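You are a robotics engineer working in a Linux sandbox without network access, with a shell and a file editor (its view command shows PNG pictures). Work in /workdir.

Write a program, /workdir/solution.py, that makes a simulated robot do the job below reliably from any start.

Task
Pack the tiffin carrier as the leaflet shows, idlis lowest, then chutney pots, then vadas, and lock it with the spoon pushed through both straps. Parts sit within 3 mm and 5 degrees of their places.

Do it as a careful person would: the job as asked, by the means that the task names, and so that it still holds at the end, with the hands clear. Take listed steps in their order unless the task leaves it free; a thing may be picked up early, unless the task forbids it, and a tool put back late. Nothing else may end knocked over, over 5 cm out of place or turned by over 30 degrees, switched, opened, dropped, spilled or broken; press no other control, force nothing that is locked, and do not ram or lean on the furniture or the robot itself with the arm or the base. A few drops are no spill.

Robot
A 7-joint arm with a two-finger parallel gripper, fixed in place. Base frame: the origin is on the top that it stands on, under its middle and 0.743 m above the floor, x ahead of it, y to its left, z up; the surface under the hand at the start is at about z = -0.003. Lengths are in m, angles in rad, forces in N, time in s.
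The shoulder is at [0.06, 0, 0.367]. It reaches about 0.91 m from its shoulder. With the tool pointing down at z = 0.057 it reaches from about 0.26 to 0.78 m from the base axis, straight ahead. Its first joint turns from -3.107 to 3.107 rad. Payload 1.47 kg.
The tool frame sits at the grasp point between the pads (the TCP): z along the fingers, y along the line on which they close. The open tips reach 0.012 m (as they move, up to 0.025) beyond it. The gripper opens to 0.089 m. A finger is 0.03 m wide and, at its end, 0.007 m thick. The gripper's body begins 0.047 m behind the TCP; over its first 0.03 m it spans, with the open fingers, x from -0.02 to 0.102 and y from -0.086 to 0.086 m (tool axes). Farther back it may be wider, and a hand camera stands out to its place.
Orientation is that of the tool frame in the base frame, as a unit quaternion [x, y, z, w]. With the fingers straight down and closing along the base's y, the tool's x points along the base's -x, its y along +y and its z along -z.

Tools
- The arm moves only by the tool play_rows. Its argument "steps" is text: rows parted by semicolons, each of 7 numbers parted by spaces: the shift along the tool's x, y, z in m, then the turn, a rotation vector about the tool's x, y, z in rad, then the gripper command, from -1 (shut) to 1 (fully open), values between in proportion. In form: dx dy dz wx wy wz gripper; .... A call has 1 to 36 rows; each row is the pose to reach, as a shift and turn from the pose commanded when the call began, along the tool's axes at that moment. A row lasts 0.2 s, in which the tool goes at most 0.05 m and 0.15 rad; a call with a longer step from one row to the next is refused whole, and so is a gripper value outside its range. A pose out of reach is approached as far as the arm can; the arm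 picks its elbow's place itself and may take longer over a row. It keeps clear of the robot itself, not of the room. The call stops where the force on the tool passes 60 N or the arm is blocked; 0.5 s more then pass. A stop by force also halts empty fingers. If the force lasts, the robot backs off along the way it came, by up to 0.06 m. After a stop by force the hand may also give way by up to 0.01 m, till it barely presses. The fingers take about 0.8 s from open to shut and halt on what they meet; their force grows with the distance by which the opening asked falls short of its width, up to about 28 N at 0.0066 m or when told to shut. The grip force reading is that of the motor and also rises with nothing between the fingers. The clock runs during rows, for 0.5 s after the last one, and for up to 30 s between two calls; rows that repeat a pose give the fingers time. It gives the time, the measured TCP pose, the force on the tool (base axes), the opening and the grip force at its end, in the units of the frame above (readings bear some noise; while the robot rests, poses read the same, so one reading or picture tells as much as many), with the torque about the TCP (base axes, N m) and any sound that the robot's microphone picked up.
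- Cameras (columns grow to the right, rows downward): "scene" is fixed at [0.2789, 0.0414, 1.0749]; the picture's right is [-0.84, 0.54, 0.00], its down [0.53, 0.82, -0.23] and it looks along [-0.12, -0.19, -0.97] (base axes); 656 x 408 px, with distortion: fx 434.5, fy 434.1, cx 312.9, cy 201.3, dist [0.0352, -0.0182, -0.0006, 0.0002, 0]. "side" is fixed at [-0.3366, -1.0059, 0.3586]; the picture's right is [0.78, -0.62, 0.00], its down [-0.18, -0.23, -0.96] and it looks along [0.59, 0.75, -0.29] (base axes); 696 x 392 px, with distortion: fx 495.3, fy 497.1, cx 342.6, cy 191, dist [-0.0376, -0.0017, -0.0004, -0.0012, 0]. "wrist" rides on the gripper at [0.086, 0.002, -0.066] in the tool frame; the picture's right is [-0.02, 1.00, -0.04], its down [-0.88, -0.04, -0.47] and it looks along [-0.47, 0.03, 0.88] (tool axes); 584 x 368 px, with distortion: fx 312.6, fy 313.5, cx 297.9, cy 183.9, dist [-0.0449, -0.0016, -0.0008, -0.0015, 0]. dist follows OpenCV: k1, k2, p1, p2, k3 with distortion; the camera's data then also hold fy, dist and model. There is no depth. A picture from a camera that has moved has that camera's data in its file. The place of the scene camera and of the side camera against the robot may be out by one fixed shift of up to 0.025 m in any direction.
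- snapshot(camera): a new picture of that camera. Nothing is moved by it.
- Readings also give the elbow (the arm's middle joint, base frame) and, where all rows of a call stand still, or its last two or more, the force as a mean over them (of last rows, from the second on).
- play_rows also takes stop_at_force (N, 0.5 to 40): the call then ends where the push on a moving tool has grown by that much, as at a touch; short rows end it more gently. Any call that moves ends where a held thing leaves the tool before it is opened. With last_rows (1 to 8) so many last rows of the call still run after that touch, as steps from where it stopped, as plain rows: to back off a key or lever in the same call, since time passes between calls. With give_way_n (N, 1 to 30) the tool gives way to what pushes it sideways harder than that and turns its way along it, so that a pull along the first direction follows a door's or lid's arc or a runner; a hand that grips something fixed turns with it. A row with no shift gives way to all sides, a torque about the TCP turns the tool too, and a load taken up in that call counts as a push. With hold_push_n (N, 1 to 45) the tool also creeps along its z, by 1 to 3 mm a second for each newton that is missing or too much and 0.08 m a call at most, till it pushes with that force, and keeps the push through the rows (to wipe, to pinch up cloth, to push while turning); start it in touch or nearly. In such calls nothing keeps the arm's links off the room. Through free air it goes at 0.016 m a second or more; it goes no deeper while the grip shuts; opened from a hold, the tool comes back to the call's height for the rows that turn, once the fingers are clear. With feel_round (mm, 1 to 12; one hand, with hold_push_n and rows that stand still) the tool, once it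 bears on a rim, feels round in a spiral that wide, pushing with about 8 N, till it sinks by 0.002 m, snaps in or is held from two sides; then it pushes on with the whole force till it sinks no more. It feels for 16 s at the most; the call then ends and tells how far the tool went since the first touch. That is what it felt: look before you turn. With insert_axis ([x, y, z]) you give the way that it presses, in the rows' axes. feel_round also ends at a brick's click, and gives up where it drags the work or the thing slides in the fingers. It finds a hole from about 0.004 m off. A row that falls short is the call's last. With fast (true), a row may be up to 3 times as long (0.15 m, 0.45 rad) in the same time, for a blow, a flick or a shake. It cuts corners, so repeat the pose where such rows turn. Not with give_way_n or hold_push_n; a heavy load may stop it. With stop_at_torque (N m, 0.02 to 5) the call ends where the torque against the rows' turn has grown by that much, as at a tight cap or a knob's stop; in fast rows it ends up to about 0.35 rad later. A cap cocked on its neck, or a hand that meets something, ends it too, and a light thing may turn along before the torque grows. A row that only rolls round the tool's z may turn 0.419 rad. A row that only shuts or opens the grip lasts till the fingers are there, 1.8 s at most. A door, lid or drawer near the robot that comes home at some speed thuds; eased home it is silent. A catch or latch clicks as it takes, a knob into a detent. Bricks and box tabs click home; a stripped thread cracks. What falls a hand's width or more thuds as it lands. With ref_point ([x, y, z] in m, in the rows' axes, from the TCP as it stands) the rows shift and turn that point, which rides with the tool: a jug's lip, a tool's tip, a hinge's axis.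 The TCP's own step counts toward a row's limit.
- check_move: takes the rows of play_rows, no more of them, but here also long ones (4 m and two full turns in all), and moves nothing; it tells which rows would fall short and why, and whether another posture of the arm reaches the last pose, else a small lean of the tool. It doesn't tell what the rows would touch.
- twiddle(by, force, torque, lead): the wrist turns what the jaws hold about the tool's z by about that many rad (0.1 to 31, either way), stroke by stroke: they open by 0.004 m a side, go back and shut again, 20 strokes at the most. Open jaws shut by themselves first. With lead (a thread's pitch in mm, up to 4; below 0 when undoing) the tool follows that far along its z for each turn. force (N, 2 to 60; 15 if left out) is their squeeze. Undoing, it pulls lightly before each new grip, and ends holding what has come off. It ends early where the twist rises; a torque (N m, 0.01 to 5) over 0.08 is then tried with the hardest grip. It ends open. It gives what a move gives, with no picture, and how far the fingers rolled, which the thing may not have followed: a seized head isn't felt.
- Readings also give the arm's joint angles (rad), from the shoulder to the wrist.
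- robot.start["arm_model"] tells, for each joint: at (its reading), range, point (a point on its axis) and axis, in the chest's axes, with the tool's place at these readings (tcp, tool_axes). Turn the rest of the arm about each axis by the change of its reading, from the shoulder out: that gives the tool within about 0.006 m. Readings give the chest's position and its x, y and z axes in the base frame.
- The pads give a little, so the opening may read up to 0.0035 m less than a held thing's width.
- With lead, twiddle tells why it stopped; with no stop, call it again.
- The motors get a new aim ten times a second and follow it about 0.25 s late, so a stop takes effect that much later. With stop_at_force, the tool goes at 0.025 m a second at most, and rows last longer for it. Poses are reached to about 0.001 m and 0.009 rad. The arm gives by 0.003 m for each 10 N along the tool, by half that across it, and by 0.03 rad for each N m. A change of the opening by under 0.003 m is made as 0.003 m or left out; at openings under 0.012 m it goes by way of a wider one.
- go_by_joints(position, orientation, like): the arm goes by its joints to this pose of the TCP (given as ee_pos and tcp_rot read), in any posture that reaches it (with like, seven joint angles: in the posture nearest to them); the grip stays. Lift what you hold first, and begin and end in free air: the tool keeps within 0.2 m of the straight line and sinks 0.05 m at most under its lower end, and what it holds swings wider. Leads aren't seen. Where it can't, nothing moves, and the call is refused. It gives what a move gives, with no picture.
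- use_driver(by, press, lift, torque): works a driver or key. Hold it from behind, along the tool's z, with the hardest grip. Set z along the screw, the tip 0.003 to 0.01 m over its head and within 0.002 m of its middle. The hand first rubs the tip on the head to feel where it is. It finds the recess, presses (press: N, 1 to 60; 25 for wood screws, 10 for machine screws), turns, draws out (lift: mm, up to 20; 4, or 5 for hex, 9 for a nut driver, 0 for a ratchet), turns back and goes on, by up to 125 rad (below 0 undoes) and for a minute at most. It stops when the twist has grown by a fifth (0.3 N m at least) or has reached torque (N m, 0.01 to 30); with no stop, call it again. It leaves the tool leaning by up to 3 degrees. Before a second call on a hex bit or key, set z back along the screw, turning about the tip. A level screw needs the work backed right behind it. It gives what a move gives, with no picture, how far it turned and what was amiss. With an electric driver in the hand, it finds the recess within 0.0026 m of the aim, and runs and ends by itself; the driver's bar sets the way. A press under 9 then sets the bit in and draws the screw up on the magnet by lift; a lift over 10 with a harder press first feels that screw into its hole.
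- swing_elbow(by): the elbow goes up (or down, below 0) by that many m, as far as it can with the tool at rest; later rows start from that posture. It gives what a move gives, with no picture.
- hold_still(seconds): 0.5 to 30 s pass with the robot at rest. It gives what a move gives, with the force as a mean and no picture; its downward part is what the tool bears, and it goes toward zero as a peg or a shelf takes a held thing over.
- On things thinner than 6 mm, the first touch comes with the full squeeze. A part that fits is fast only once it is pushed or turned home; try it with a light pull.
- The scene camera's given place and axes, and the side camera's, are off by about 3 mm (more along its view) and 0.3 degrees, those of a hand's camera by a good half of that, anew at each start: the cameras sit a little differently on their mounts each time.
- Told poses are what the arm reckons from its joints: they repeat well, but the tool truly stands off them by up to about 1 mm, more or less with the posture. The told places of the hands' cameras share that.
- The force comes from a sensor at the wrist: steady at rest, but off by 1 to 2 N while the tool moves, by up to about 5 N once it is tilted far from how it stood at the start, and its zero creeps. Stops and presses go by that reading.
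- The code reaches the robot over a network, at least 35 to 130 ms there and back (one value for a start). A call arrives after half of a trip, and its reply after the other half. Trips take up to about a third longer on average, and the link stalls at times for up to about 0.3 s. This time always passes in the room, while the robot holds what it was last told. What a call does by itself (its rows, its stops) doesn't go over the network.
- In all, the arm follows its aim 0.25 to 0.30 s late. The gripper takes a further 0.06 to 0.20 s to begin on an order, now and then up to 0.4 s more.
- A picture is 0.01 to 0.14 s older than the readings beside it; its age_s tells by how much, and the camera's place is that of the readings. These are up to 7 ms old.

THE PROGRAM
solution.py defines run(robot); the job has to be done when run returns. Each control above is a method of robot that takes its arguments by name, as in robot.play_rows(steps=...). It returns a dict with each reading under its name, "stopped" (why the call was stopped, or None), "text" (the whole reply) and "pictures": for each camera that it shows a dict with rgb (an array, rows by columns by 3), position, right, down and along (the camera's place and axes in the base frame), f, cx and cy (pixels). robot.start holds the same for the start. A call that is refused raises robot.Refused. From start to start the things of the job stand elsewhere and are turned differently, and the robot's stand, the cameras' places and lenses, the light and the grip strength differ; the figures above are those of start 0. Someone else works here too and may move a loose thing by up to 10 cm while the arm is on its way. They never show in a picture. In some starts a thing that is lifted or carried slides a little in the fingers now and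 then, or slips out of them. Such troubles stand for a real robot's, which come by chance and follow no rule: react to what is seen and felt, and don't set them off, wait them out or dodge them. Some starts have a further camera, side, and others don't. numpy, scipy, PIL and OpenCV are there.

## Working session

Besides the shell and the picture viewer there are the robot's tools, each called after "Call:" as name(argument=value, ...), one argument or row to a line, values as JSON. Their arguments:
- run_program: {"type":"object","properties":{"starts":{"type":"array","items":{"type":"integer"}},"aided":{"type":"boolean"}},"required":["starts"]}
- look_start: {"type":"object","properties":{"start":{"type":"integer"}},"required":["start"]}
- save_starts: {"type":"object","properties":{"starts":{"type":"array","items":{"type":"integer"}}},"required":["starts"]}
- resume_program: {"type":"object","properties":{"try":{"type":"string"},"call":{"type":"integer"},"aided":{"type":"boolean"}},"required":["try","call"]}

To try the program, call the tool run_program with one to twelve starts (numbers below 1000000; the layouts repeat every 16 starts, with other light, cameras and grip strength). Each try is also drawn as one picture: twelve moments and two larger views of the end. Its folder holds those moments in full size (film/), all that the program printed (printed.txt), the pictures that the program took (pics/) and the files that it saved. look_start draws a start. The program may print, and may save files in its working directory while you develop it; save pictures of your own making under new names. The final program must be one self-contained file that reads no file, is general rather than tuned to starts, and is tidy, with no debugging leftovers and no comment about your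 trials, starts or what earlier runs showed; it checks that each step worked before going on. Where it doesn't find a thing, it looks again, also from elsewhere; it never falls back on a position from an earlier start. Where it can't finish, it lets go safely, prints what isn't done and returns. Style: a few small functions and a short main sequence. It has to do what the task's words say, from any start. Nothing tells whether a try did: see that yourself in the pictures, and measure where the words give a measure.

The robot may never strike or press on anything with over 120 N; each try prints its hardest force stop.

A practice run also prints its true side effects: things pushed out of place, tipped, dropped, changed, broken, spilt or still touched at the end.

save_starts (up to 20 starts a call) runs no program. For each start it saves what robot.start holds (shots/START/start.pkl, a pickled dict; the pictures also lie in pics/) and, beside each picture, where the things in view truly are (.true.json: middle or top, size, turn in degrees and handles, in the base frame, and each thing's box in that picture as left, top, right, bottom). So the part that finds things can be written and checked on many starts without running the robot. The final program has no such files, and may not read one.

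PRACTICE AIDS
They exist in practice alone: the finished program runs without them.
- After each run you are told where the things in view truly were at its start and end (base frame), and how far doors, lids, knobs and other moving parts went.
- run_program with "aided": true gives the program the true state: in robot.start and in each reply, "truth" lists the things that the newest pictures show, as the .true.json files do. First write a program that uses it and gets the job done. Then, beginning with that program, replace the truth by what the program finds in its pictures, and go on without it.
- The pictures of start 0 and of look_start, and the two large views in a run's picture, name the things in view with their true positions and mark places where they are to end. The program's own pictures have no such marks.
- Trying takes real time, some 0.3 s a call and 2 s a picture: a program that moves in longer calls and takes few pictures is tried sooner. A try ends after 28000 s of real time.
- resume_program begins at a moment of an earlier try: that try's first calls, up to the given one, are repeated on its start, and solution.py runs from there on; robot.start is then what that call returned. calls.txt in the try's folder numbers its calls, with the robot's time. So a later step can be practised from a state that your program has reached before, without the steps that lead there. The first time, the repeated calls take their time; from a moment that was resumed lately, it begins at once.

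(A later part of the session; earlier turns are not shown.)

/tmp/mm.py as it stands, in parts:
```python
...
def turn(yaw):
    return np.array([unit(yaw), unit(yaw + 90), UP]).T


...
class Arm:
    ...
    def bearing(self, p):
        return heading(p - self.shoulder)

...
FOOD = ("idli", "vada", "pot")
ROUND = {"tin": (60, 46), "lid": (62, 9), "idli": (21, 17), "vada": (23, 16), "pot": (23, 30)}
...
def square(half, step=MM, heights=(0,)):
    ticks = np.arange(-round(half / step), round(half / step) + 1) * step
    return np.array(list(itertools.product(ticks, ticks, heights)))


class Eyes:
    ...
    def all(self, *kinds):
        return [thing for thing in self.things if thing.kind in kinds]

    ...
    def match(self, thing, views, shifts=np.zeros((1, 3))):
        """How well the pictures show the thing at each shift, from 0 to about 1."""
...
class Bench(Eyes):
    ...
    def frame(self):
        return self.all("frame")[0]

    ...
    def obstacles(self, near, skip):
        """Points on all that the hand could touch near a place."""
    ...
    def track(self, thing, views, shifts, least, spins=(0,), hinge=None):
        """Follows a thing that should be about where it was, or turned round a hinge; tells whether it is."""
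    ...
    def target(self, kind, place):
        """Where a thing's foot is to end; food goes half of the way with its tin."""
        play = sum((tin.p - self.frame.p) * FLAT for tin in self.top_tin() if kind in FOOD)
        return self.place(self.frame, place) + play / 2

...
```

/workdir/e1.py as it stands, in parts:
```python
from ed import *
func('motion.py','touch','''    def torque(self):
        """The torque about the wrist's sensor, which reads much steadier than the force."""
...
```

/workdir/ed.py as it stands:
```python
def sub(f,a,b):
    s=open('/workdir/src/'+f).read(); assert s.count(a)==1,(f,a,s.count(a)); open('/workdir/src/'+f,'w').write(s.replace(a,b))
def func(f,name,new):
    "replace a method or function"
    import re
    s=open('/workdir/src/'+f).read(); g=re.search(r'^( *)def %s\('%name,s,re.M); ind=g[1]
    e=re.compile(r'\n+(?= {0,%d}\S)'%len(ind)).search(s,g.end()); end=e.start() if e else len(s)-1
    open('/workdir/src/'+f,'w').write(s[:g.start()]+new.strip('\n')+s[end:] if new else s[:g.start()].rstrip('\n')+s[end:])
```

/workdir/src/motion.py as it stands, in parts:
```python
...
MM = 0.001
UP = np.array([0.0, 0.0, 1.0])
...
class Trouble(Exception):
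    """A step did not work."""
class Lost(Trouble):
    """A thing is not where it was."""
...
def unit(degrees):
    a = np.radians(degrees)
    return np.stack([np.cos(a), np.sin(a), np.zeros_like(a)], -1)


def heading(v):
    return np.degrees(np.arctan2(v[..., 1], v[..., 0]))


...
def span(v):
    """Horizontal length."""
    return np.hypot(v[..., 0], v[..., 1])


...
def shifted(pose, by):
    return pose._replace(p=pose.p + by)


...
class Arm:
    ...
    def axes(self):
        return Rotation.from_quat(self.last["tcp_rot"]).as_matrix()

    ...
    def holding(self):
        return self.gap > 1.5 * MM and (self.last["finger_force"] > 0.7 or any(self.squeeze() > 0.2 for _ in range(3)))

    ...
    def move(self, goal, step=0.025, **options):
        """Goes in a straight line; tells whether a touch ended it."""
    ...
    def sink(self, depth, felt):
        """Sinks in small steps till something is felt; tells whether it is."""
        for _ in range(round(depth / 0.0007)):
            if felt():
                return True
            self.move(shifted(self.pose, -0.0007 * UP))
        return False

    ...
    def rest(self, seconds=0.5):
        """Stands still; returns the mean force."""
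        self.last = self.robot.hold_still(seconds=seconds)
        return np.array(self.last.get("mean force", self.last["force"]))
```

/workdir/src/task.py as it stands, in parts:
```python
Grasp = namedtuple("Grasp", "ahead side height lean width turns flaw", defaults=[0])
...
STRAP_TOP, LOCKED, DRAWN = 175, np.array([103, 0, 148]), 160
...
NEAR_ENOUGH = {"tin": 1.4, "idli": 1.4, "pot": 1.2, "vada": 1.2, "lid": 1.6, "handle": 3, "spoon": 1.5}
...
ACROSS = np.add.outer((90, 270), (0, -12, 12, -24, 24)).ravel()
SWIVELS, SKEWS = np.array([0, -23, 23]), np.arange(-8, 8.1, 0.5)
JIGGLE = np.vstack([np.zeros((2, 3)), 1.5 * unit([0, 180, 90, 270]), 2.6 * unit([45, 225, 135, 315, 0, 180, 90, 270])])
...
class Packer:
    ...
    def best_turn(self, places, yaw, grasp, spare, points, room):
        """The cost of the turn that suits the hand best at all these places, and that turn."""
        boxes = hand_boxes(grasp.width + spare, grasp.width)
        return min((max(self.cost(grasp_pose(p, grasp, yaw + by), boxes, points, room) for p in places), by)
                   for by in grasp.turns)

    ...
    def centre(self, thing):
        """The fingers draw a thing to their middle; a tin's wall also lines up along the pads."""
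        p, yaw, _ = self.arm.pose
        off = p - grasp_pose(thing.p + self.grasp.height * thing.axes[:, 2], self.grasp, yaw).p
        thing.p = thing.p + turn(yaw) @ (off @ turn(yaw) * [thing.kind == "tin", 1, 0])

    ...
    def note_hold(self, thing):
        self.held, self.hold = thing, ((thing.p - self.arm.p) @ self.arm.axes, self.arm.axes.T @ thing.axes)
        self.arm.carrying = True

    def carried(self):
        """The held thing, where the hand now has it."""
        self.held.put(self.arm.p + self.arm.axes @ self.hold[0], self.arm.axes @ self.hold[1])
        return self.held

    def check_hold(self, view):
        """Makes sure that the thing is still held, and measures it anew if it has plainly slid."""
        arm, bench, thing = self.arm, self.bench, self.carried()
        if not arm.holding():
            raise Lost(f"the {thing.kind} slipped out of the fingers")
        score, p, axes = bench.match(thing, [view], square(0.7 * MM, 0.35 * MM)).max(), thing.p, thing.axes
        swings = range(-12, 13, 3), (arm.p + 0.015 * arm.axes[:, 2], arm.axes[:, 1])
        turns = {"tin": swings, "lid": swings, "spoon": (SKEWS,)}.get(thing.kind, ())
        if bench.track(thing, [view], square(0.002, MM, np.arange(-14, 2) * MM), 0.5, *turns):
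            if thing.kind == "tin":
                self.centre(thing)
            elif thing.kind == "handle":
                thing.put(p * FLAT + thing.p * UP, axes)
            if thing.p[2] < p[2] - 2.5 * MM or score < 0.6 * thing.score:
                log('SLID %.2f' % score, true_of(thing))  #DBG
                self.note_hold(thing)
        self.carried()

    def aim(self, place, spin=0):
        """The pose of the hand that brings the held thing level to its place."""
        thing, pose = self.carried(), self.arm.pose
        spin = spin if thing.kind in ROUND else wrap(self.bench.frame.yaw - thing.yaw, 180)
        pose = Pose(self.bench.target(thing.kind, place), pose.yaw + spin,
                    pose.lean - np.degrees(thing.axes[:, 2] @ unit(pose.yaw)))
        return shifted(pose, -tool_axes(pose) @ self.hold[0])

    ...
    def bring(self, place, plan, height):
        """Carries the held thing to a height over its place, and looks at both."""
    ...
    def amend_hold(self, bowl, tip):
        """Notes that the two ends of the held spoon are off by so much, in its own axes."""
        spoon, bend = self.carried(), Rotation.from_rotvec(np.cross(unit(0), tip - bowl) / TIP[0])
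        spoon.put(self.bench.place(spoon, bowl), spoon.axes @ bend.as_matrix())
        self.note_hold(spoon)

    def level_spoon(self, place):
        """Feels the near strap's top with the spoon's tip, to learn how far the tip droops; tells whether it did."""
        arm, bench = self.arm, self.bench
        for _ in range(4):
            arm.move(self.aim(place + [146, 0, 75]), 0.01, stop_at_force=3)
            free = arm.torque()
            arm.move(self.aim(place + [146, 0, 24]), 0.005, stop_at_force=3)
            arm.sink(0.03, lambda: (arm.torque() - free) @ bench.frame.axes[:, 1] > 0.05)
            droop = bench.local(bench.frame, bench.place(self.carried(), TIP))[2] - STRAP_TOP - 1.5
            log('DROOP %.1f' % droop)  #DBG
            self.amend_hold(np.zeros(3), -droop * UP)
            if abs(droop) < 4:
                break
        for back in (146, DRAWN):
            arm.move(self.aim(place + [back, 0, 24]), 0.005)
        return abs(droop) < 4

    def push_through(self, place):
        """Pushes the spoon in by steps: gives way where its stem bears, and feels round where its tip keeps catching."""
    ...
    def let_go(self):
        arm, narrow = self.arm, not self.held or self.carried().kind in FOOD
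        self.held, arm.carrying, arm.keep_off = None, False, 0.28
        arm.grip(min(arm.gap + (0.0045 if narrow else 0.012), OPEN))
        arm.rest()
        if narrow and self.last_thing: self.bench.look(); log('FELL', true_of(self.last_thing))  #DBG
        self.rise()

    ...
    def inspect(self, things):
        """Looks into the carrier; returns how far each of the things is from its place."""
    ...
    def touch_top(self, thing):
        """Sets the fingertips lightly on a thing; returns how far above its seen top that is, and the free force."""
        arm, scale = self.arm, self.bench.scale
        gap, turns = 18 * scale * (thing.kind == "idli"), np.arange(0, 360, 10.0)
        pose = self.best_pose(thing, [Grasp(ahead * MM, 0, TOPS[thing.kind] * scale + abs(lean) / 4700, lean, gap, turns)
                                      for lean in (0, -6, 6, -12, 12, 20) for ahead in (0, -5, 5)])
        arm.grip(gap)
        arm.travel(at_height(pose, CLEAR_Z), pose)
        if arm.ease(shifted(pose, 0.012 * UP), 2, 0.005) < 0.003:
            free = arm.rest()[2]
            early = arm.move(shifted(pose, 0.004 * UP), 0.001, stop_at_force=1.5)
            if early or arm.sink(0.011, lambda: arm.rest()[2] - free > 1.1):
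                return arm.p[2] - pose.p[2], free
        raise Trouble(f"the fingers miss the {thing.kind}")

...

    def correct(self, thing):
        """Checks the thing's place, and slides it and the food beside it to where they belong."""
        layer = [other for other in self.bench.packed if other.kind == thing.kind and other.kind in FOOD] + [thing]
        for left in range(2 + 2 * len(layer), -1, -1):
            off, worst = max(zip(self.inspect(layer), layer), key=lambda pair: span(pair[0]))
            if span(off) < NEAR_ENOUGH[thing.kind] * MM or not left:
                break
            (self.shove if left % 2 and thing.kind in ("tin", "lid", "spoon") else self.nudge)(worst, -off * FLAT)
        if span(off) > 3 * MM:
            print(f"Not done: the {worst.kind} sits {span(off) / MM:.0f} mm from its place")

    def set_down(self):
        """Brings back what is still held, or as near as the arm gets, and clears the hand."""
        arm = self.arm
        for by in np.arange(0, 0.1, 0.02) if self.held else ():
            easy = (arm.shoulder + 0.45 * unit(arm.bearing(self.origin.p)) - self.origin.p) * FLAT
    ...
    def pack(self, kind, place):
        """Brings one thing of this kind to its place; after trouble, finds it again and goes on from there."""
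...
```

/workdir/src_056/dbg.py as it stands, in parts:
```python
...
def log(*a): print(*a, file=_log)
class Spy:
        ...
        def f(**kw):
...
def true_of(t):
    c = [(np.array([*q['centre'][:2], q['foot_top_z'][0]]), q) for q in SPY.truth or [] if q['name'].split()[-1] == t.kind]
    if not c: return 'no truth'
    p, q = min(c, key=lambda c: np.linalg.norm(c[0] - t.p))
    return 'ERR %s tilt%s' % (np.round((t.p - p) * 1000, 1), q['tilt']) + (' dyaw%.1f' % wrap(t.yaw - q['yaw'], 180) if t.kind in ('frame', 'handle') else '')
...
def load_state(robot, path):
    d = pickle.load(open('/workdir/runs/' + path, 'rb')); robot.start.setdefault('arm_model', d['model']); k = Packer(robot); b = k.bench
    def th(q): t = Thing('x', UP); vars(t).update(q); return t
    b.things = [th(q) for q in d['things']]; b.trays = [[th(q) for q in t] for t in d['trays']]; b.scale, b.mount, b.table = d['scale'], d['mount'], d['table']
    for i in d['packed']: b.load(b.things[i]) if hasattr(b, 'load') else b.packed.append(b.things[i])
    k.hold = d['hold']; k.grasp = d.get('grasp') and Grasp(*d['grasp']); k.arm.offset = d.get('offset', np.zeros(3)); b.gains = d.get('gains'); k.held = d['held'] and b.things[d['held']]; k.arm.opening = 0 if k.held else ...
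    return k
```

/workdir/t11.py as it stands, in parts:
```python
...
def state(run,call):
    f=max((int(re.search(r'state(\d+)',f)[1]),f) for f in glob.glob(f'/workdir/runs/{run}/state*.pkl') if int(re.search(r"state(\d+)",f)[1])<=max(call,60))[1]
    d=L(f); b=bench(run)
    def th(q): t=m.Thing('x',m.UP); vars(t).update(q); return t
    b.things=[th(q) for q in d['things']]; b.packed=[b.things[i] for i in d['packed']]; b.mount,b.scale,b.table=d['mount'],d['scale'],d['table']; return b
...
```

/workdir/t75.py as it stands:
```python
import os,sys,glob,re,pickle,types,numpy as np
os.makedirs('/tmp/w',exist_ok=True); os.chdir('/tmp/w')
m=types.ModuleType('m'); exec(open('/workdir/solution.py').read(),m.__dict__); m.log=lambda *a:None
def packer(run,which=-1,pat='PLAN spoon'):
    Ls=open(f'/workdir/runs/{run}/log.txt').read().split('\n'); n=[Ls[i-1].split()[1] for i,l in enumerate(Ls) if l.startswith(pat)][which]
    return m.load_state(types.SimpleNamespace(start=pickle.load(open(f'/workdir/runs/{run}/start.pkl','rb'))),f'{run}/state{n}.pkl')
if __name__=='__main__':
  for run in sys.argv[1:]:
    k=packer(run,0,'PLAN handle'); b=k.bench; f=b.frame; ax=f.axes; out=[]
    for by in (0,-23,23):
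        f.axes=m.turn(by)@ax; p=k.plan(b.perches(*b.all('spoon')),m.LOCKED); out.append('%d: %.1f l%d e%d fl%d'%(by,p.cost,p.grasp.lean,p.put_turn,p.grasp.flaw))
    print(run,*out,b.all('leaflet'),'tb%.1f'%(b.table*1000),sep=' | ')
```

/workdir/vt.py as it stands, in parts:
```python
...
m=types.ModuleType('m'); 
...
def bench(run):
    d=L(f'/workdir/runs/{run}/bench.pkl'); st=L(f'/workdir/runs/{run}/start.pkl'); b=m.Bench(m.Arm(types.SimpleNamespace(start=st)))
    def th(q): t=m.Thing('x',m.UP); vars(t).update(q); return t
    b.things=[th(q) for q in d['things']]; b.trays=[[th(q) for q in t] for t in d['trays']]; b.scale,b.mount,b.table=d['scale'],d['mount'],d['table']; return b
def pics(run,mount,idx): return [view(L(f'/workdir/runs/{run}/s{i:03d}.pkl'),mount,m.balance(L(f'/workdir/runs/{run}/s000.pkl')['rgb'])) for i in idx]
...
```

```bash
cd /workdir && cat > t78.py <<'E'
from t11 import *
kind=sys.argv[1]
for d in sorted(glob.glob('/workdir/runs/05*_start*')):
    run=d.split('/')[-1]
    if not os.path.exists(d+'/bench.pkl') or not os.path.exists(d+'/s000.pkl'): continue
    hold=None; out=[]; Ls=open(d+'/log.txt').read().split('\n')
    for i,l in enumerate(Ls):
        if ' snap ' in l: k=int(l.split()[-1][1:])
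        g=re.match(r'(track|LOST) %s\[([^]]*)\] y(\S+) t(\S+) s(\S+) by \[(.*?)\](?: ERR \[(.*?)\])?'%kind,l)
        if not g: continue
        p=np.array(g[2].split(),float)/1000; by=np.array(g[6].split(),float)/1000
        c=L(f'{d}/s{k:03d}.pkl'); A=Rot.from_quat(c['rot']).as_matrix()
        ax=m.turn(float(g[3]))@Rot.from_euler('y',-float(g[4]),degrees=True).as_matrix()
        if p[2]<.05: hold=A.T@ax; continue
        if c['gap']>.05 or hold is None: continue
        b=state(run,c['call']); v=pics(run,b.mount,[k])[0]; t=b.all(kind)[0]; t.p,t.axes=p-by,A@hold
        s0=b.match(t,[v],m.square(.0007,.00035)).max()
        r=[]
        for h in (0,.0007):
            D=m.square(h,.00035,np.arange(-14,1.1,.5)/1000); s=b.match(t,[v],D); r.append('%.1f(%.2f)'%(D[s.argmax(),2]*1000,s.max()))
        e=' true %.1f'%(by[2]*1000-float(g[7].split()[2])) if g[7] else ''
        out.append('[%.2f old %.1f%s new %s%s]'%(s0,by[2]*1000,'~'*Ls[i+1].startswith('SLID'),' '.join(r),e))
    dr=[l.split()[1] for l in Ls if l.startswith('DROOP')][:1]*(kind=='spoon')
    print(run[:3],run[9:],*out,*dr,flush=True)
E
python3 t78.py spoon; python3 t78.py handle
```

```text
050 102 [0.38 old -2.3 new 0.5(0.40) 1.0(0.46)] 0.5
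050 108
050 112 [0.35 old -2.0 new 0.5(0.30) 0.5(0.36)] 0.4
050 113 [0.34 old -3.3~ new 0.5(0.31) 0.0(0.34)] [0.40 old 0.2 new 1.0(0.39) -0.5(0.41)] 4.9
050 114 [0.40 old -1.3 new 0.0(0.27) -1.0(0.43)] 0.2
050 116 [0.39 old -3.1~ new 0.5(0.33) 0.0(0.39)] -3.6
050 117 [0.23 old -0.7 new -1.0(0.26) -1.0(0.26)] [0.20 old 0.2 new 0.5(0.19) 0.5(0.23)] [0.25 old -1.4~ new -1.5(0.21) -1.0(0.37)] [0.35 old 0.4 new 0.0(0.35) 0.5(0.35)] 9.3
050 118 [0.35 old -1.8 new -0.5(0.28) -1.5(0.42)] -1.5
050 119 [0.44 old -2.7~ new -0.5(0.39) 0.0(0.44)] -4.4
050 120 [0.37 old 0.4 new 1.0(0.39) 0.5(0.41)] -0.8
050 121 [0.42 old -2.1 new -0.5(0.40) -1.0(0.48)] -3.3
050 125 [0.39 old -2.4 new -0.5(0.38) -1.0(0.42)] 0.6
051 108 [0.39 old -0.4 new 0.5(0.38) 1.0(0.40)] -0.1
051 122 [0.38 old -1.6 new 0.5(0.30) -0.5(0.39)] 0.1
051 123 [0.42 old -0.3 new 0.0(0.37) -0.5(0.43)] 0.2
051 124 [0.40 old -1.9 new 0.5(0.29) 0.0(0.40)] 0.4
051 126 [0.43 old 0.8 new -0.5(0.39) 0.0(0.43)] 8.0
051 127 [0.29 old -2.1 new 0.5(0.27) 0.0(0.29)] 6.7
051 128 [0.42 old -2.1 new -0.5(0.43) -0.5(0.43)] 0.0
051 129 [0.32 old -1.5 new 0.0(0.29) -0.5(0.33)] 0.1
051 130 [0.42 old -1.6 new -0.5(0.39) -1.0(0.43)] 0.5
051 131 [0.26 old -2.6~ new -2.0(0.24) -2.5(0.32)] [0.38 old -3.2~ new 0.5(0.35) 0.0(0.38)] [0.37 old -0.8 new 0.0(0.37) -0.5(0.42)] [0.38 old -0.3 new 0.0(0.38) 0.0(0.38)] -4.4
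051 132 [0.30 old -1.8 new -0.5(0.23) -1.0(0.35)] [0.25 old -2.1 new -2.0(0.24) -1.0(0.33)] 0.2
051 133 [0.36 old 1.4 new 0.5(0.24) 0.5(0.43)] [0.34 old 0.6 new 1.0(0.34) 1.0(0.49)] 0.1
054 134 [0.43 old -1.4 new -0.5(0.43) -1.0(0.50)] -1.2
054 135 [0.33 old 1.1 new -0.5(0.25) -1.5(0.38)] 0.5
054 136 [0.30 old -2.1 new -0.5(0.28) 1.0(0.32)] [0.28 old -0.8 new 1.0(0.32) 1.0(0.34)] -0.5
054 137 [0.34 old -5.2~ new -2.5(0.38) -3.0(0.39)] 0.8
054 141 [0.37 old -2.0 new 0.5(0.38) 0.5(0.38)] -0.5
054 144
054 145 [0.42 old -2.1 new -1.0(0.41) 0.5(0.43)] -0.6
054 146 [0.38 old -2.2 new -0.5(0.37) -1.5(0.44)] 0.5
054 147 [0.36 old -0.6 new -0.5(0.31) 0.0(0.36)] [0.34 old -0.5 new -2.5(0.29) 0.0(0.34)] 0.8
054 148 [0.39 old -1.7 new 0.0(0.34) 0.5(0.42)] -0.4
054 149 [0.33 old 0.5 new 0.5(0.38) 0.5(0.43)] [0.43 old 0.1 new 0.5(0.36) 0.5(0.45)] -0.1
054 163 [0.32 old -1.4 new 1.0(0.31) 0.0(0.32)] [0.32 old -1.6 new 0.5(0.31) 0.0(0.32)] [0.24 old 1.3~ new 0.5(0.19) 0.5(0.24)] [0.35 old -1.1 new -0.5(0.32) -1.0(0.40)] [0.31 old 0.7 new 0.5(0.34) 1.0(0.36)] 9.5
056 138 [0.21 old -2.6~ new -5.5(0.17) -5.5(0.23)] 8.8
056 139 [0.38 old 0.2 new 0.0(0.34) 0.5(0.41)] 0.7
056 140 [0.36 old -2.3 new 1.0(0.34) 0.5(0.38)] 0.7
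056 142 [0.38 old 0.7 new -0.5(0.39) 0.5(0.43)] [0.30 old 1.8 new -0.5(0.22) 0.5(0.34)] 9.2
056 143 [0.43 old -1.9 new -1.0(0.36) -1.0(0.44)] 8.1
056 153 [0.22 old -0.1 new 1.0(0.24) 1.0(0.25)] [0.19 old 1.3 new 1.0(0.19) 1.0(0.25)] 7.9
056 160 [0.28 old -1.1 new -1.5(0.30) -1.0(0.32)] 7.9
056 161 [0.36 old -1.9 new -0.5(0.34) -1.0(0.37)] 0.1
056 162 [0.32 old -1.6 new -0.5(0.32) -1.0(0.35)] -0.2
056 165 [0.41 old -2.7~ new 0.5(0.30) 0.0(0.41)] -2.9
056 176 [0.35 old -2.2 new -2.0(0.39) -2.0(0.39)] 0.5
056 179 [0.29 old -2.2 new -1.0(0.33) -2.0(0.40)] [0.17 old -6.7~ new -6.0(0.17) -2.0(0.24)] -11.5
050 102 [0.33 old -2.4 new -3.5(0.34) -3.5(0.34) true -1.6]
050 108
050 112 [0.41 old -0.3 new -1.0(0.40) -0.5(0.42) true 0.3] [0.38 old -2.6~ new -0.5(0.39) -1.5(0.39) true -0.2] [0.40 old 1.6 new 1.0(0.37) 1.0(0.42) true 3.1]
050 113 [0.38 old -3.0~ new -3.5(0.36) -1.0(0.41) true -0.2]
050 114 [0.42 old -2.6~ new -2.5(0.40) -0.5(0.44) true 1.1] [0.43 old 0.0 new -0.5(0.42) -0.5(0.44) true 2.9]
050 116 [0.40 old -1.4 new -0.5(0.39) -1.5(0.40) true 0.4]
050 117 [0.40 old 1.2 new 0.5(0.37) 1.0(0.42) true 1.1]
050 118 [0.37 old -2.6~ new -3.5(0.34) -0.5(0.39) true 0.2]
050 119 [0.35 old -0.8 new 1.0(0.31) -0.5(0.37) true 0.6]
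050 120 [0.37 old -2.3 new -2.0(0.38) -3.5(0.42) true 0.2] [0.37 old -2.5~ new -1.5(0.37) -1.0(0.39) true 0.6]
050 121 [0.44 old -1.1 new 0.0(0.42) -2.5(0.44) true 1.2]
050 125 [0.37 old -5.4~ new -2.0(0.38) -3.5(0.43) true 0.0] [0.34 old -8.3~ new 1.0(0.34) 1.0(0.37) true 3.4]
051 108 [0.35 old 0.0 new 0.5(0.33) -0.5(0.35) true 0.2]
051 122 [0.42 old -2.8~ new -2.0(0.41) -2.0(0.44) true 0.4]
051 123 [0.41 old 0.5 new 1.0(0.42) 1.0(0.42) true 0.1]
051 124 [0.37 old -0.1 new 0.0(0.33) 0.0(0.37) true -0.2]
051 126 [0.58 old -4.0~ new 1.0(0.58) -0.5(0.60) true 1.1] [0.55 old -0.5 new 1.0(0.51) 1.0(0.57) true 0.3]
051 127 [0.33 old -1.8 new -6.0(0.42) -7.0(0.48) true -4.6] [0.34 old -6.1~ new -6.0(0.43) -7.0(0.48) true -5.2]
051 128 [0.43 old -1.7 new -1.0(0.45) -1.0(0.45) true -0.6]
051 129 [0.38 old -1.0 new -0.5(0.36) 0.0(0.38) true -0.4]
051 130 [0.35 old -0.4 new 0.5(0.32) 0.0(0.35) true 0.1] [0.35 old -2.7~ new 1.0(0.32) -0.5(0.36) true -0.2]
051 131 [0.37 old 0.6 new 1.0(0.34) 0.0(0.37) true -0.2] [0.34 old 1.0 new -2.5(0.32) 1.0(0.35) true 0.0]
051 132 [0.39 old -3.3~ new -3.5(0.38) -3.0(0.44) true -1.6]
051 133 [0.37 old 0.7 new 0.5(0.34) -0.5(0.37) true 0.1]
054 134 [0.37 old -1.9 new -4.5(0.37) -3.0(0.39) true 0.4]
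054 135 [0.38 old 0.8 new 0.0(0.35) -3.0(0.45) true -0.2] [0.36 old -4.2~ new -3.5(0.34) -2.5(0.46) true 0.3]
054 136 [0.32 old -4.2~ new -4.0(0.32) -1.5(0.36) true 0.1]
054 137 [0.41 old -2.6~ new -1.0(0.35) -2.0(0.42) true 0.4]
054 141 [0.21 old -4.0~ new -5.0(0.29) -5.0(0.33) true -5.2]
054 144 [0.45 old -0.1 new -3.5(0.44) -1.0(0.47) true 0.9] [0.44 old -3.2~ new -3.5(0.42) 0.5(0.45) true 0.3]
054 145 [0.40 old -5.1~ new 0.5(0.30) -0.5(0.41) true 0.3] [0.27 old -0.8 new 1.0(0.26) 1.0(0.29) true -3.8] [0.42 old 0.9 new 1.0(0.39) -1.0(0.44) true -0.5]
054 146 [0.34 old -0.7 new -5.0(0.30) -1.0(0.38) true 0.6] [0.37 old -0.7 new -3.0(0.28) -0.5(0.38) true 0.0]
054 147 [0.43 old -0.3 new 1.0(0.35) 0.0(0.43) true -0.1]
054 148 [0.40 old -0.3 new -0.5(0.41) -2.5(0.41) true 0.2]
054 149 [0.36 old 0.8 new 0.0(0.36) 1.0(0.37) true 0.4] [0.33 old 1.3 new 0.5(0.32) -3.5(0.35) true 0.3]
054 163 [0.35 old 1.1 new 1.0(0.35) 1.0(0.38) true 1.1]
056 138 [0.42 old -3.1~ new -2.5(0.40) -3.0(0.48) true 0.4]
056 139 [0.43 old -0.3 new 1.0(0.44) -2.0(0.46) true -0.5]
056 140 [0.35 old -1.0 new -6.5(0.28) 0.0(0.35) true -0.2]
056 142 [0.44 old -0.9 new 1.0(0.43) 0.5(0.45) true -3.1] [0.50 old -0.7 new 1.0(0.46) 1.0(0.53) true -1.0]
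056 143 [0.40 old -2.8~ new -0.5(0.37) -2.5(0.44) true 0.3]
056 153 [0.31 old -5.3~ new -4.0(0.38) -4.5(0.43) true -3.6]
056 160 [0.41 old -2.1 new 0.0(0.41) 0.5(0.43) true 0.7] [0.44 old -0.5 new 1.0(0.37) 1.0(0.46) true 0.0]
056 161 [0.38 old -0.9 new 0.0(0.38) 1.0(0.38) true 0.2]
056 162 [0.43 old -0.3 new 0.5(0.42) -0.5(0.45) true 1.1]
056 165 [0.38 old 1.0 new 1.0(0.37) 0.5(0.39) true 0.3]
056 176 [0.41 old -0.9 new -3.0(0.35) -1.0(0.42) true 0.0]
056 179 [0.35 old -0.1 new 0.5(0.35) -1.5(0.37) true 0.1]
```

```bash
cd /workdir && cat > /tmp/e.py <<'E'
from ed import *
func('task.py','check_hold','''
    def check_hold(self, view):
        """Makes sure that the thing is still held, and measures it anew if it has plainly slid."""
        arm, bench, thing = self.arm, self.bench, self.carried()
        if not arm.holding():
            raise Lost(f"the {thing.kind} slipped out of the fingers")
        p, sags = thing.p, square(0.7 * MM, 0.35 * MM, SAGS)
        scores = bench.match(thing, [view], sags)
        swings = (range(-12, 13, 3), (arm.p + 0.015 * arm.axes[:, 2], arm.axes[:, 1])) * (thing.kind not in FOOD)
        if thing.kind not in ROUND:
            thing.p, thing.score = p + sags[scores.argmax()] * UP, scores.max()
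        elif bench.track(thing, [view], square(0.002, MM, SAGS), 0.5, *swings) and thing.kind == "tin":
            self.centre(thing)
        if thing.p[2] < p[2] - 2.5 * MM or scores[sags[:, 2] == 0].max() < 0.6 * thing.score:
            log('SLID', thing, np.round((thing.p - p) / MM, 1), true_of(thing))  #DBG
            self.note_hold(thing)
        self.carried()
''')
sub('task.py','SWIVELS, SKEWS = np.array([0, -23, 23]), np.arange(-8, 8.1, 0.5)','SWIVELS, SKEWS, SAGS = np.array([0, -23, 23]), np.arange(-8, 8.1, 0.5), np.arange(-14, 2) * MM')
func('motion.py','sink','''
    def creep(self, up, felt):
        """Goes up or down in small steps till something is felt; tells whether it is."""
        for _ in range(round(abs(up) / 0.0007)):
            if felt():
                return True
            self.move(shifted(self.pose, 0.0007 * np.sign(up) * UP))
        return False
''')
sub('task.py','arm.sink(0.03, ','arm.creep(-0.03, ')
sub('task.py','arm.sink(0.011, ','arm.creep(-0.011, ')
sub('task.py','''            self.amend_hold(np.zeros(3), -droop * UP)
            if abs(droop) < 4:
                break
''','''            missed = droop < -8
            self.amend_hold(np.zeros(3), -droop * UP * (not missed))
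            if abs(droop) < 4 or missed:
                break
''')
func('task.py','thread','''
    def captive(self):
        """Whether a strap holds the spoon down when it is lifted a little."""
        arm, start, free = self.arm, self.arm.pose, self.arm.rest()[2]
        caught = arm.creep(0.012, lambda: arm.rest()[2] < free - 0.8)
        log('CAPTIVE', caught, np.round((arm.p - start.p) / MM, 1))  #DBG
        arm.move(start, MM)
        return caught

    def thread(self, place, plan):
        """Pushes the spoon through both straps; where it does not go, draws it back."""
        self.bring(place, plan, 0.075)
        sabotage(self)  #DBG
        if self.level_spoon(place) and self.push_through(place) and self.captive():
            return self.let_go()
        for height in (0, 75):
            self.arm.move(self.aim(place + [DRAWN, 0, height]), 0.005)
        raise Trouble("the spoon does not go through the straps")
''')
func('task.py','correct','''
    def correct(self, thing):
        """Slides the thing and the food beside it to where they belong; farther each time that one merely rocks."""
        layer, nudged = [other for other in self.bench.packed if other.kind == thing.kind in FOOD] + [thing], {}
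        for left in range(2 + 2 * len(layer), -1, -1):
            off, worst = max(zip(self.inspect(layer), layer), key=lambda pair: span(pair[0]))
            if span(off) < NEAR_ENOUGH[thing.kind] * MM or not left:
                break
            was, slack = nudged.get(worst, (-off, 0))
            slack = min(slack + 1.5 * MM, 0.006) * (thing.kind == "idli" and off @ was > 0.6 * was @ was)
            nudged[worst], by = (off, slack), -(span(off) + slack) * unit(heading(off))
            (self.shove if left % 2 and thing.kind in ("tin", "lid", "spoon") else self.nudge)(worst, by)
        if span(off) > 3 * MM:
            print(f"Not done: the {worst.kind} sits {span(off) / MM:.0f} mm from its place")
''')
E
PYTHONPATH=. python3 /tmp/e.py && cat >> src/dbg.py <<'E'
SAB = []
def sabotage(k):
    if SAB: k.amend_hold(np.zeros(3), np.array(SAB.pop(0), float)); log('SABOTAGE')
E
grep -n -E "^STATE|^PLAN" runs/056_start165/log.txt | head -12 | cut -c1-80; grep -n -E "^STATE" runs/056_start179/log.txt | sed -n 14,20p; sed -n 686,700p runs/056_start165/log.txt | cut -c1-120
```

```text
90:STATE 64
91:PLAN tin[314.9 373.6   0.6] y0.0 t0.0 s0.40 c1.7 [  0.0039   0.063    0.0241 
144:STATE 105
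145:PLAN idli[ 415.6 -322.5    0.6] y0.0 t0.0 s0.77 c19.3 [0.005  0.     0.0044 
223:STATE 168
224:PLAN idli[ 300.8 -169.6    0.6] y-0.0 t0.0 s0.82 c13.4 [  0.0015   0.       
309:STATE 234
310:PLAN idli[ 242.7 -175.1    0.6] y0.0 t0.0 s0.82 c21.8 [  0.0015   0.       0
886:STATE 694
887:PLAN idli[390.   19.2  -3.4] y0.0 t0.0 s0.87 c23.3 [ 0.0106  0.      0.0055 
1632:STATE 1278
1633:PLAN tin[183.3 216.3   0.6] y0.0 t0.0 s0.38 c1.5 [  0.0039   0.063    0.024
1200:STATE 904
1292:STATE 975
1347:STATE 1018
1386:STATE 1048
1767:STATE 1350
1906:STATE 1472
2013:STATE 1562
   #540 check_move every row is in reach
   #541 play 4 t783 [252.1  71.3 269.2] y84.7 l18.0 r-0.1 F [0.1, 0.3, 0.1] M [-0.03, 0.01, 0.01] g88.3/0.1 q [ 0.6 -0.8
   #542 hold  t784 [251.8  70.9 269. ] y84.7 l17.9 r-0.0 F [0.26, 0.2, 0.05] M [-0.02, 0.04, -0.01] g88.3/0.1 
   #543 snap s036
track frame[246.2  13.2  -3.4] y7.0 t0.0 s0.43 by [-0.1  0.  -0. ] ERR [-0.8  0.2 -0.4] tilt0 dyaw-0.0 was0.42 +4
track frame[246.2  13.1  -3.4] y7.0 t0.0 s0.34 by [ 0.  -0.1 -0. ] ERR [-0.8  0.1 -0.4] tilt0 dyaw-0.0 was0.34 +0
track tin[244.6  14.5   0.9] y-53.4 t0.0 s0.47 by [-0.   0.1  0. ] ERR [-1.4  0.5 -0.1] tilt0 was0.47 +0
crease 1.00 idli[266.3  42.    7.3] y91.4 t0.0 s0.63 ERR [-0.7  1.   0.3] tilt0
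AGAIN idli seen [-0.8  0.4  0. ] 0.9 TRUE [-1.7  0.2 -0.7] 1.9 tilt0
crease 1.00 idli[217.5  35.3   7.3] y7.0 t0.0 s0.52 ERR [-0.5  0.3  0.3] tilt0
AGAIN idli seen [-0.1 -0.2  0. ] 0.2 TRUE [-1.2  0.3 -0.7] 1.4 tilt0
crease 1.00 idli[220.5 -13.1   7.3] y97.2 t0.0 s0.46 ERR [-0.5  0.9  0.3] tilt0
RESULT idli seen [-3.2  0.8  0. ] 3.3 TRUE [-4.3  0.8 -0.7] 4.4 tilt0
NUDGE idli [ 3.2 -0.8 -0. ]
   pose c4.5 80.0 [ -0.005    0.       0.0239 -12.       0.0192]
```

```bash
cd /workdir && cat > src/exp.py <<'E'
def run(robot):
    if robot.start['time_s'] < 900:
        k = load_state(robot, '056_start165/state694.pkl'); b = k.bench
        b.carrier.p, b.carrier.axes = b.frame.p, b.frame.axes
        t = b.packed.pop(); k.correct(t)
    else:
        k = load_state(robot, '056_start179/state1048.pkl'); b = k.bench
        b.carrier.p, b.carrier.axes = b.frame.p, b.frame.axes
        SAB.append([0, 19, 0]); k.pack('spoon', LOCKED)
E
./mk task.py exp.py dbg.py && ./mkfinal /tmp/f.py && python3 lint.py /tmp/f.py; grep -E "#(537|1048) " runs/056_start1{65,79}/log.txt | cut -c1-100
```

```text
undefined set()
once ['run']
attrs never read set()
long fit 29
lines 1540 wide []
runs/056_start165/log.txt:   #537 play 1 t777 [231.4 -13.2 251.7] y177.4 l-12.1 r0.0 F [0.4, 0.41, 0
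runs/056_start165/log.txt:   #1048 hold  t1453 [231.  -13.8  52.5] y177.5 l-11.9 r-0.1 F [0.77, 0.32
runs/056_start179/log.txt:   #537 play 1 t810 [269.4  76.   77.5] y-149.2 l-6.0 r0.0 F [0.3, -0.1, 0
runs/056_start179/log.txt:   #1048 play 1 t1533 [ 260.  -339.7  250.9] y85.2 l-14.9 r-0.1 F [0.4, 0.
```

Call:
resume_program(
  try="056_start165",
  call=537,
  aided=true,
)

```text
start 165: the program ran to its end; ended at 1343 s after 449 calls; force stops 0; side effects: none; picture: runs/057_start165/film.png
truly, at the start (base frame, m): tiffin frame middle [0.246, 0.013, 0.09], turned -174.0 degrees; tiffin tin middle [0.159, 0.361, 0.025], turned 156.0 degrees; tiffin tin middle [0.184, 0.216, 0.025], turned -79.0 degrees; tiffin tin middle [0.316, 0.374, 0.025], turned 59.0 degrees; tiffin lid middle [0.328, 0.223, 0.015], turned 124.0 degrees; idli middle [0.391, 0.019, 0.007], turned 109.0 degrees; idli middle [0.416, -0.323, 0.012], turned -36.0 degrees; idli middle [0.302, -0.17, 0.012], turned -135.0 degrees; idli middle [0.243, -0.176, 0.012], turned -143.0 degrees; chutney pot middle [0.373, -0.161, 0.017], turned 26.0 degrees; chutney pot middle [0.341, -0.228, 0.017], turned 77.0 degrees; chutney pot middle [0.339, -0.313, 0.017], turned 34.0 degrees; vada middle [0.275, -0.326, 0.012], turned -20.0 degrees; vada middle [0.412, -0.251, 0.012], turned 140.0 degrees; vada middle [0.257, -0.244, 0.012], turned -111.0 degrees; tiffin handle middle [0.2, -0.269, 0.027], turned 105.0 degrees
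truly, at the end (base frame, m): tiffin frame middle [0.247, 0.013, 0.09], turned -173.0 degrees; tiffin tin middle [0.159, 0.361, 0.025], turned 156.0 degrees; tiffin tin middle [0.184, 0.216, 0.025], turned -79.0 degrees; tiffin tin middle [0.246, 0.014, 0.026], turned 6.0 degrees; tiffin lid middle [0.328, 0.223, 0.015], turned 124.0 degrees; idli middle [0.391, 0.019, 0.007], turned 109.0 degrees; idli middle [0.268, 0.041, 0.018], turned 55.0 degrees; idli middle [0.218, 0.035, 0.018], turned -128.0 degrees; idli middle [0.222, -0.013, 0.018], turned -48.0 degrees; chutney pot middle [0.373, -0.161, 0.017], turned 26.0 degrees; chutney pot middle [0.341, -0.228, 0.017], turned 77.0 degrees; chutney pot middle [0.339, -0.313, 0.017], turned 34.0 degrees; vada middle [0.275, -0.326, 0.012], turned -20.0 degrees; vada middle [0.412, -0.251, 0.012], turned 140.0 degrees; vada middle [0.257, -0.244, 0.012], turned -111.0 degrees; tiffin handle middle [0.2, -0.269, 0.027], turned 105.0 degrees
Not done: the idli sits 3 mm from its place
```

Call:
resume_program(
  try="056_start179",
  call=1048,
  aided=true,
)

```text
start 179: the program ran to its end; ended at 2077 s after 393 calls; force stops 0; side effects: none; picture: runs/058_start179/film.png
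truly, at the start (base frame, m): tiffin frame middle [0.257, 0.014, 0.089], turned -179.0 degrees; tiffin tin middle [0.202, 0.277, 0.023], turned -176.0 degrees; tiffin tin middle [0.343, 0.218, 0.023], turned -96.0 degrees; tiffin tin middle [0.399, 0.353, 0.023], turned 114.0 degrees; tiffin lid middle [0.259, 0.411, 0.014], turned 38.0 degrees; idli middle [0.413, -0.008, 0.005], turned 9.0 degrees; idli middle [0.234, -0.149, 0.01], turned 138.0 degrees; idli middle [0.363, -0.292, 0.01], turned 51.0 degrees; idli middle [0.215, -0.262, 0.01], turned -126.0 degrees; chutney pot middle [0.313, -0.175, 0.015], turned 50.0 degrees; chutney pot middle [0.359, -0.356, 0.015], turned 65.0 degrees; chutney pot middle [0.208, -0.326, 0.015], turned 43.0 degrees; vada middle [0.373, -0.197, 0.01], turned 177.0 degrees; vada middle [0.284, -0.266, 0.01], turned 169.0 degrees; vada middle [0.275, -0.329, 0.01], turned 3.0 degrees; tiffin handle middle [0.0, -0.292, 0.021], turned -104.0 degrees
truly, at the end (base frame, m): tiffin frame middle [0.265, 0.072, 0.089], turned -156.0 degrees; tiffin tin middle [0.264, 0.073, 0.11], turned -170.0 degrees; tiffin tin middle [0.265, 0.073, 0.067], turned -83.0 degrees; tiffin tin middle [0.265, 0.072, 0.024], turned -132.0 degrees; tiffin lid middle [0.263, 0.073, 0.144], turned 43.0 degrees; idli middle [0.252, 0.039, 0.016], turned 158.0 degrees; idli middle [0.297, 0.06, 0.016], turned -13.0 degrees; idli middle [0.277, 0.106, 0.016], turned 15.0 degrees; idli middle [0.232, 0.085, 0.016], turned -82.0 degrees; chutney pot middle [0.231, 0.076, 0.065], turned 79.0 degrees; chutney pot middle [0.284, 0.1, 0.065], turned 154.0 degrees; chutney pot middle [0.278, 0.042, 0.065], turned -148.0 degrees; vada middle [0.277, 0.044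, 0.103], turned -39.0 degrees; vada middle [0.232, 0.077, 0.103], turned -146.0 degrees; vada middle [0.284, 0.102, 0.103], turned -32.0 degrees; tiffin handle middle [0.267, 0.072, 0.186], turned 24.0 degrees
Starting over with the spoon: the spoon does not go through the straps
```

```bash
cd /workdir && ./sp 058; grep -E "CAPTIVE|SABO|find_again|^track spoon" runs/058_start179/log.txt | cut -c1-120;  grep -E "^(RESULT idli|NUDGE)" runs/057_start165/log.txt; n=$(grep -n NUDGE runs/057_start165/log.txt | tail -1 | cut -d: -f1); sed -n "$n,+60p" runs/057_start165/log.txt | grep hold | sed -E "s/ t[0-9]+ / /; s/ +/ /g" | cut -c1-130 | tail -18
```

```text
179: P7.3 ~ d-3.9 128y-2 116y-1 112y-4 108y-3 104y-5 X100(-0.3) X80(-0.3) 84y-4 80y-5z-2 76y-6 72y-2z-1 52y-2 36y-2 32y-5 28y-1 24y-1 20y-2 ! P10.9 d11.5 d0.2 [-0.8 0.4]
track spoon[ 252.5 -418.4   -2.6] y-94.9 t3.0 s0.62 by [0.5 5.3 0. ] no truth was0.32 +0
track spoon[ 252.7 -418.5   -2.6] y-94.8 t3.0 s0.51 by [ 0.2 -0.2 -0. ] no truth was0.43 +0
track spoon[ 252.9 -418.5   -2.6] y-94.7 t3.0 s0.45 by [-0.2  0.1 -0. ] no truth was0.41 +0
SABOTAGE
CAPTIVE False [-0.8 -0.5 12.8]
track spoon[ 252.9 -417.1   -2.5] y-94.5 t3.0 s0.59 by [-0.4 -1.   3.7] no truth was0.51 +0
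track spoon[ 252.9 -417.1   -2.5] y-94.5 t3.0 s0.57 by [-0.4 -1.   4. ] no truth was0.49 +0
track spoon[ 252.8 -417.1   -2.5] y-94.4 t3.0 s0.59 by [ 0.3 -0.5  5.7] no truth was0.54 +0
find_again [spoon[ 252.9 -417.1   -2.5] y-94.5 t3.0 s0.59, spoon[ 252.9 -417.1   -2.5] y-94.5 t3.0 s0.57, spoon[ 252.8 -
track spoon[ 252.9 -417.4   -2.5] y-94.6 t3.0 s0.56 by [ 0.1 -0.3 -0. ] no truth was0.56 +0
track spoon[ 253.  -418.    -2.5] y-94.5 t3.0 s0.60 by [ 0.1 -0.6  0. ] no truth was0.47 +0
track spoon[ 253.3 -418.2   -2.5] y-94.4 t3.0 s0.54 by [-0.1 -0.2 -0. ] no truth was0.37 +0
CAPTIVE True [0.2 0.2 3.8]
track spoon[366.4 115.5 152.9] y23.5 t0.0 s0.30 by [-0.7 -0.2  0. ] no truth was0.25 +0
RESULT idli seen [-3.   0.9  0. ] 3.1 TRUE [-4.3  0.8 -0.7] 4.4 tilt0
NUDGE idli [ 3.  -0.9 -0. ]
RESULT idli seen [-3.1  0.5  0. ] 3.2 TRUE [-4.3  0.8 -0.7] 4.4 tilt0
NUDGE idli [ 4.6 -0.7 -0. ]
RESULT idli seen [-2.8  0.4  0. ] 2.8 TRUE [-3.3  0.8 -0.7] 3.5 tilt0
NUDGE idli [ 5.8 -0.8 -0. ]
RESULT idli seen [-3.2  0.2  0. ] 3.2 TRUE [-3.3  0.8 -0.7] 3.5 tilt0
NUDGE idli [ 7.7 -0.4 -0. ]
RESULT idli seen [-2.5  0.6  0. ] 2.5 TRUE [-3.3  0.8 -0.7] 3.5 tilt0
NUDGE idli [ 8.3 -1.9 -0. ]
RESULT idli seen [-2.1 -0.9  0. ] 2.3 TRUE [-3.3 -0.2 -0.7] 3.4 tilt0
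NUDGE idli [ 7.7  3.1 -0. ]
RESULT idli seen [-1.2  1.8  0. ] 2.1 TRUE [-2.3  1.8 -0.7] 3.0 tilt0
NUDGE idli [ 1.2 -1.8 -0. ]
RESULT idli seen [-2.1  0.3  0. ] 2.1 TRUE [-2.3  0.8 -0.7] 2.5 tilt0
NUDGE idli [ 3.6 -0.5 -0. ]
RESULT idli seen [-3.  1.  0.] 3.2 TRUE [-3.3  1.8 -0.7] 3.8 tilt0
 #408 hold [231.4 -14. 61.2] y177.1 l-11.9 r-0.0 F [0.5, 0.68, 0.35] M [-0.09, 0.07, 0.04] g18.9/0.0 
 #410 hold [231.4 -14.1 60.1] y177.1 l-11.9 r-0.0 F [0.64, 0.67, 0.26] M [-0.08, 0.1, 0.04] g18.9/0.1 
 #412 hold [231.8 -14.3 59.3] y177.1 l-11.9 r-0.0 F [0.5, 0.66, 0.14] M [-0.09, 0.07, 0.04] g18.9/0.1 
 #414 hold [231.9 -14.3 59.3] y177.1 l-11.9 r-0.0 F [0.54, 0.65, 0.12] M [-0.09, 0.08, 0.04] g18.9/0.0 
 #416 hold [231.7 -14. 57.9] y177.1 l-11.9 r-0.0 F [0.53, 0.67, 0.1] M [-0.11, 0.1, 0.04] g18.9/0.1 
 #418 hold [231.5 -14.1 57. ] y177.1 l-11.9 r-0.0 F [0.42, 0.58, 0.23] M [-0.07, 0.05, 0.03] g18.9/0.0 
 #420 hold [231.5 -14. 57. ] y177.1 l-11.9 r-0.0 F [0.42, 0.58, 0.24] M [-0.09, 0.06, 0.04] g18.9/0.0 
 #422 hold [231.5 -14.1 55.8] y177.1 l-11.9 r-0.0 F [0.36, 0.52, 0.15] M [-0.07, 0.07, 0.04] g18.9/0.1 
 #424 hold [231.7 -14.3 54.8] y177.1 l-11.9 r-0.0 F [0.61, 0.53, -0.03] M [-0.07, 0.09, 0.04] g18.9/0.1 
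 #426 hold [231.7 -14.3 54.8] y177.1 l-11.9 r-0.0 F [0.59, 0.55, -0.04] M [-0.06, 0.1, 0.04] g18.9/0.1 
 #428 hold [231.5 -14.2 53.8] y177.1 l-11.9 r-0.0 F [0.76, 0.56, 0.08] M [-0.08, 0.11, 0.04] g18.9/0.0 
 #430 hold [231.6 -14.4 52.9] y177.1 l-11.9 r-0.0 F [0.75, 0.57, 1.05] M [-0.11, 0.12, 0.05] g18.9/0.1 
 #432 hold [231.6 -14.3 52.9] y177.1 l-11.9 r-0.0 F [0.96, 0.61, 1.45] M [-0.09, 0.14, 0.03] g18.9/0.2 
 #433 hold [231.5 -14.3 52.4] y177.1 l-11.9 r-0.0 F [0.6, 0.59, 3.12] M [-0.06, 0.12, 0.04] g18.9/0.2 
 #435 hold [232.2 -14.6 52.5] y177.1 l-11.9 r-0.0 F [0.09, 1.12, 2.56] M [-0.05, 0.12, 0.04] g18.9/0.8 
 #437 hold [233.5 -14.2 52.5] y177.1 l-11.9 r-0.0 F [0.69, 0.75, 1.71] M [-0.08, 0.09, 0.03] g18.9/0.6 
 #439 hold [233.9 -15. 52.5] y177.1 l-11.9 r-0.0 F [0.36, 0.64, 0.91] M [-0.04, 0.09, 0.03] g18.9/0.1 
 #448 hold [252.1 72. 268.7] y85.0 l18.1 r0.0 F [0.34, 0.74, 0.02] M [-0.1, 0.07, 0.01] g88.8/0.1 
```

```bash
cd /workdir && cat > t79.py <<'E'
from t75 import *
import itertools
for run,which in (('056_start165',3),('056_start179',3)):
  k=packer(run,which,'PLAN idli'); b=k.bench; s=b.scale; MM=.001
  for t in b.packed[-2:]:
    t.p=b.target('idli',k.places[t])+[-.003,0,0]; print(t, k.arm.bearing(t.p)); pts=b.obstacles(t.p,t)
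    for gap,z in ((0,20),(18,20),(30,17.6),(38,15.2)):
      for lean in (-6,-12,-18,12,20):
        r=[]
        for edge in (17.5,12.5,7.5,2.5,-2.5):
            ahead=np.sign(lean)*(edge-12.5)
            g=m.Grasp(ahead*MM,0,z*s+abs(lean)/4700,lean,gap*s,np.arange(0,360,10.))
            c,by=k.best_turn([t.p],0,g,0,pts,3*MM); r.append('%5.1f@%3d'%(c,by))
        if lean in(-12,-18,20): print(gap,lean,*r)
E
python3 t79.py
```

```text
idli[214.7  35.3   7.3] y7.0 t0.0 s0.52 12.861343068018188
0 -12   6.2@200   9.9@200  19.8@200  25.5@250  29.4@250
0 -18   0.3@200   0.3@200   0.8@200   1.6@200   6.9@210
0 20   7.6@320   5.7@320   5.1@330   7.6@330  17.6@ 80
18 -12   6.1@200   9.3@200  20.2@150  25.6@250  29.5@250
18 -18   0.3@200   0.3@200   2.4@200  10.0@240  14.5@250
18 20   7.6@320   5.7@320   5.1@330  13.0@330  17.5@ 80
30 -12  16.8@150  17.7@150  22.4@150  58.8@150  64.5@260
30 -18   5.5@140   2.4@150   6.4@150  31.5@150  43.3@150
30 20   9.3@320   8.1@320   7.9@330  23.0@330  36.2@340
38 -12  21.9@150  26.3@150  27.4@150  70.4@150  98.8@150
38 -18  17.9@140   7.9@140  10.7@150  44.5@150  59.9@150
38 20  18.8@310  15.3@320  12.0@330  43.7@330  50.3@340
idli[220.7 -14.1   7.3] y97.2 t0.0 s0.46 -5.029362234305279
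0 -12   4.6@170   8.4@170  16.8@140  20.5@130  31.6@130
0 -18   0.3@150   0.3@170   0.4@170   1.2@170   5.7@140
0 20   6.4@300   5.1@ 50   4.5@ 40   6.1@ 40  12.6@300
18 -12   4.5@170   8.2@170  19.6@140  21.5@130  30.9@120
18 -18   0.6@170   0.9@170   5.1@180   8.0@140  11.9@130
18 20   6.5@ 50   5.0@ 50   4.5@ 40  13.8@300  13.0@300
30 -12  15.2@220  17.6@220  28.2@220  66.8@100  63.8@110
30 -18   4.9@230   5.0@220  12.8@220  33.9@220  38.3@100
30 20   9.1@ 60   7.8@ 50  11.7@ 50  23.3@ 40  36.0@290
38 -12  29.0@230  21.9@220  36.7@220  75.9@220  88.4@220
38 -18  15.9@230   8.8@220  17.4@230  48.1@230  64.3@220
38 20  20.5@ 70  13.0@ 50  18.8@ 40  45.6@ 50  60.2@ 40
idli[235.   96.4   5.5] y20.6 t0.0 s0.62 28.855055769313392
0 -12   0.1@210   0.3@200   0.6@240   1.0@240   7.0@240
0 -18   0.0@210   0.0@220   0.0@200   0.0@210   0.1@230
0 20   3.6@ 70   2.3@ 80   2.2@ 90   2.4@330   2.7@ 70
18 -12   0.1@200   0.5@190   5.6@240   2.8@250   9.0@240
18 -18   0.1@210   0.3@200   1.5@140   0.4@260   0.2@250
18 20   3.5@310   3.3@310   3.5@320   2.6@ 80   2.7@ 80
30 -12   5.5@140   4.5@140  12.2@140  43.7@270  36.8@260
30 -18   2.8@130   2.6@140   4.4@140  22.1@270  17.6@270
30 20   7.0@300   5.0@310  10.5@320  18.2@320  13.2@ 90
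38 -12  11.7@140   6.4@140  14.3@140  62.5@150  63.6@150
38 -18  11.7@130   5.2@130   7.7@140  40.6@140  51.4@140
38 20  12.5@300   5.9@310  15.8@320  41.8@320  45.9@320
idli[235.6  46.    5.5] y125.5 t0.0 s0.56 14.6686281959022
0 -12   0.9@170   2.0@170   4.0@220  18.5@140  24.2@120
0 -18   0.2@160   0.3@150   0.3@160   0.3@160   3.8@160
0 20   4.5@ 60   6.1@ 50   7.3@ 50   8.6@ 40  16.1@290
18 -12   0.9@170   2.0@170   4.1@220  20.6@120  26.4@120
18 -18   0.2@160   0.3@220   1.5@220   7.0@220  12.0@120
18 20   4.5@ 60   5.6@ 50   6.3@ 50  14.2@ 40  16.0@290
30 -12   1.6@220   3.4@220   7.2@220  43.4@220  60.7@100
30 -18   2.0@240   1.2@220   3.3@220  25.3@220  39.4@220
30 20   4.5@ 60   7.7@ 60  12.0@ 40  24.4@ 40  38.9@ 30
38 -12  11.9@230   6.7@220  10.0@220  54.8@220  81.7@210
38 -18   2.4@240   4.6@230   6.6@220  37.4@220  49.9@220
38 20   5.1@ 60  13.1@ 50  16.8@ 40  44.3@ 40  52.0@ 40
```

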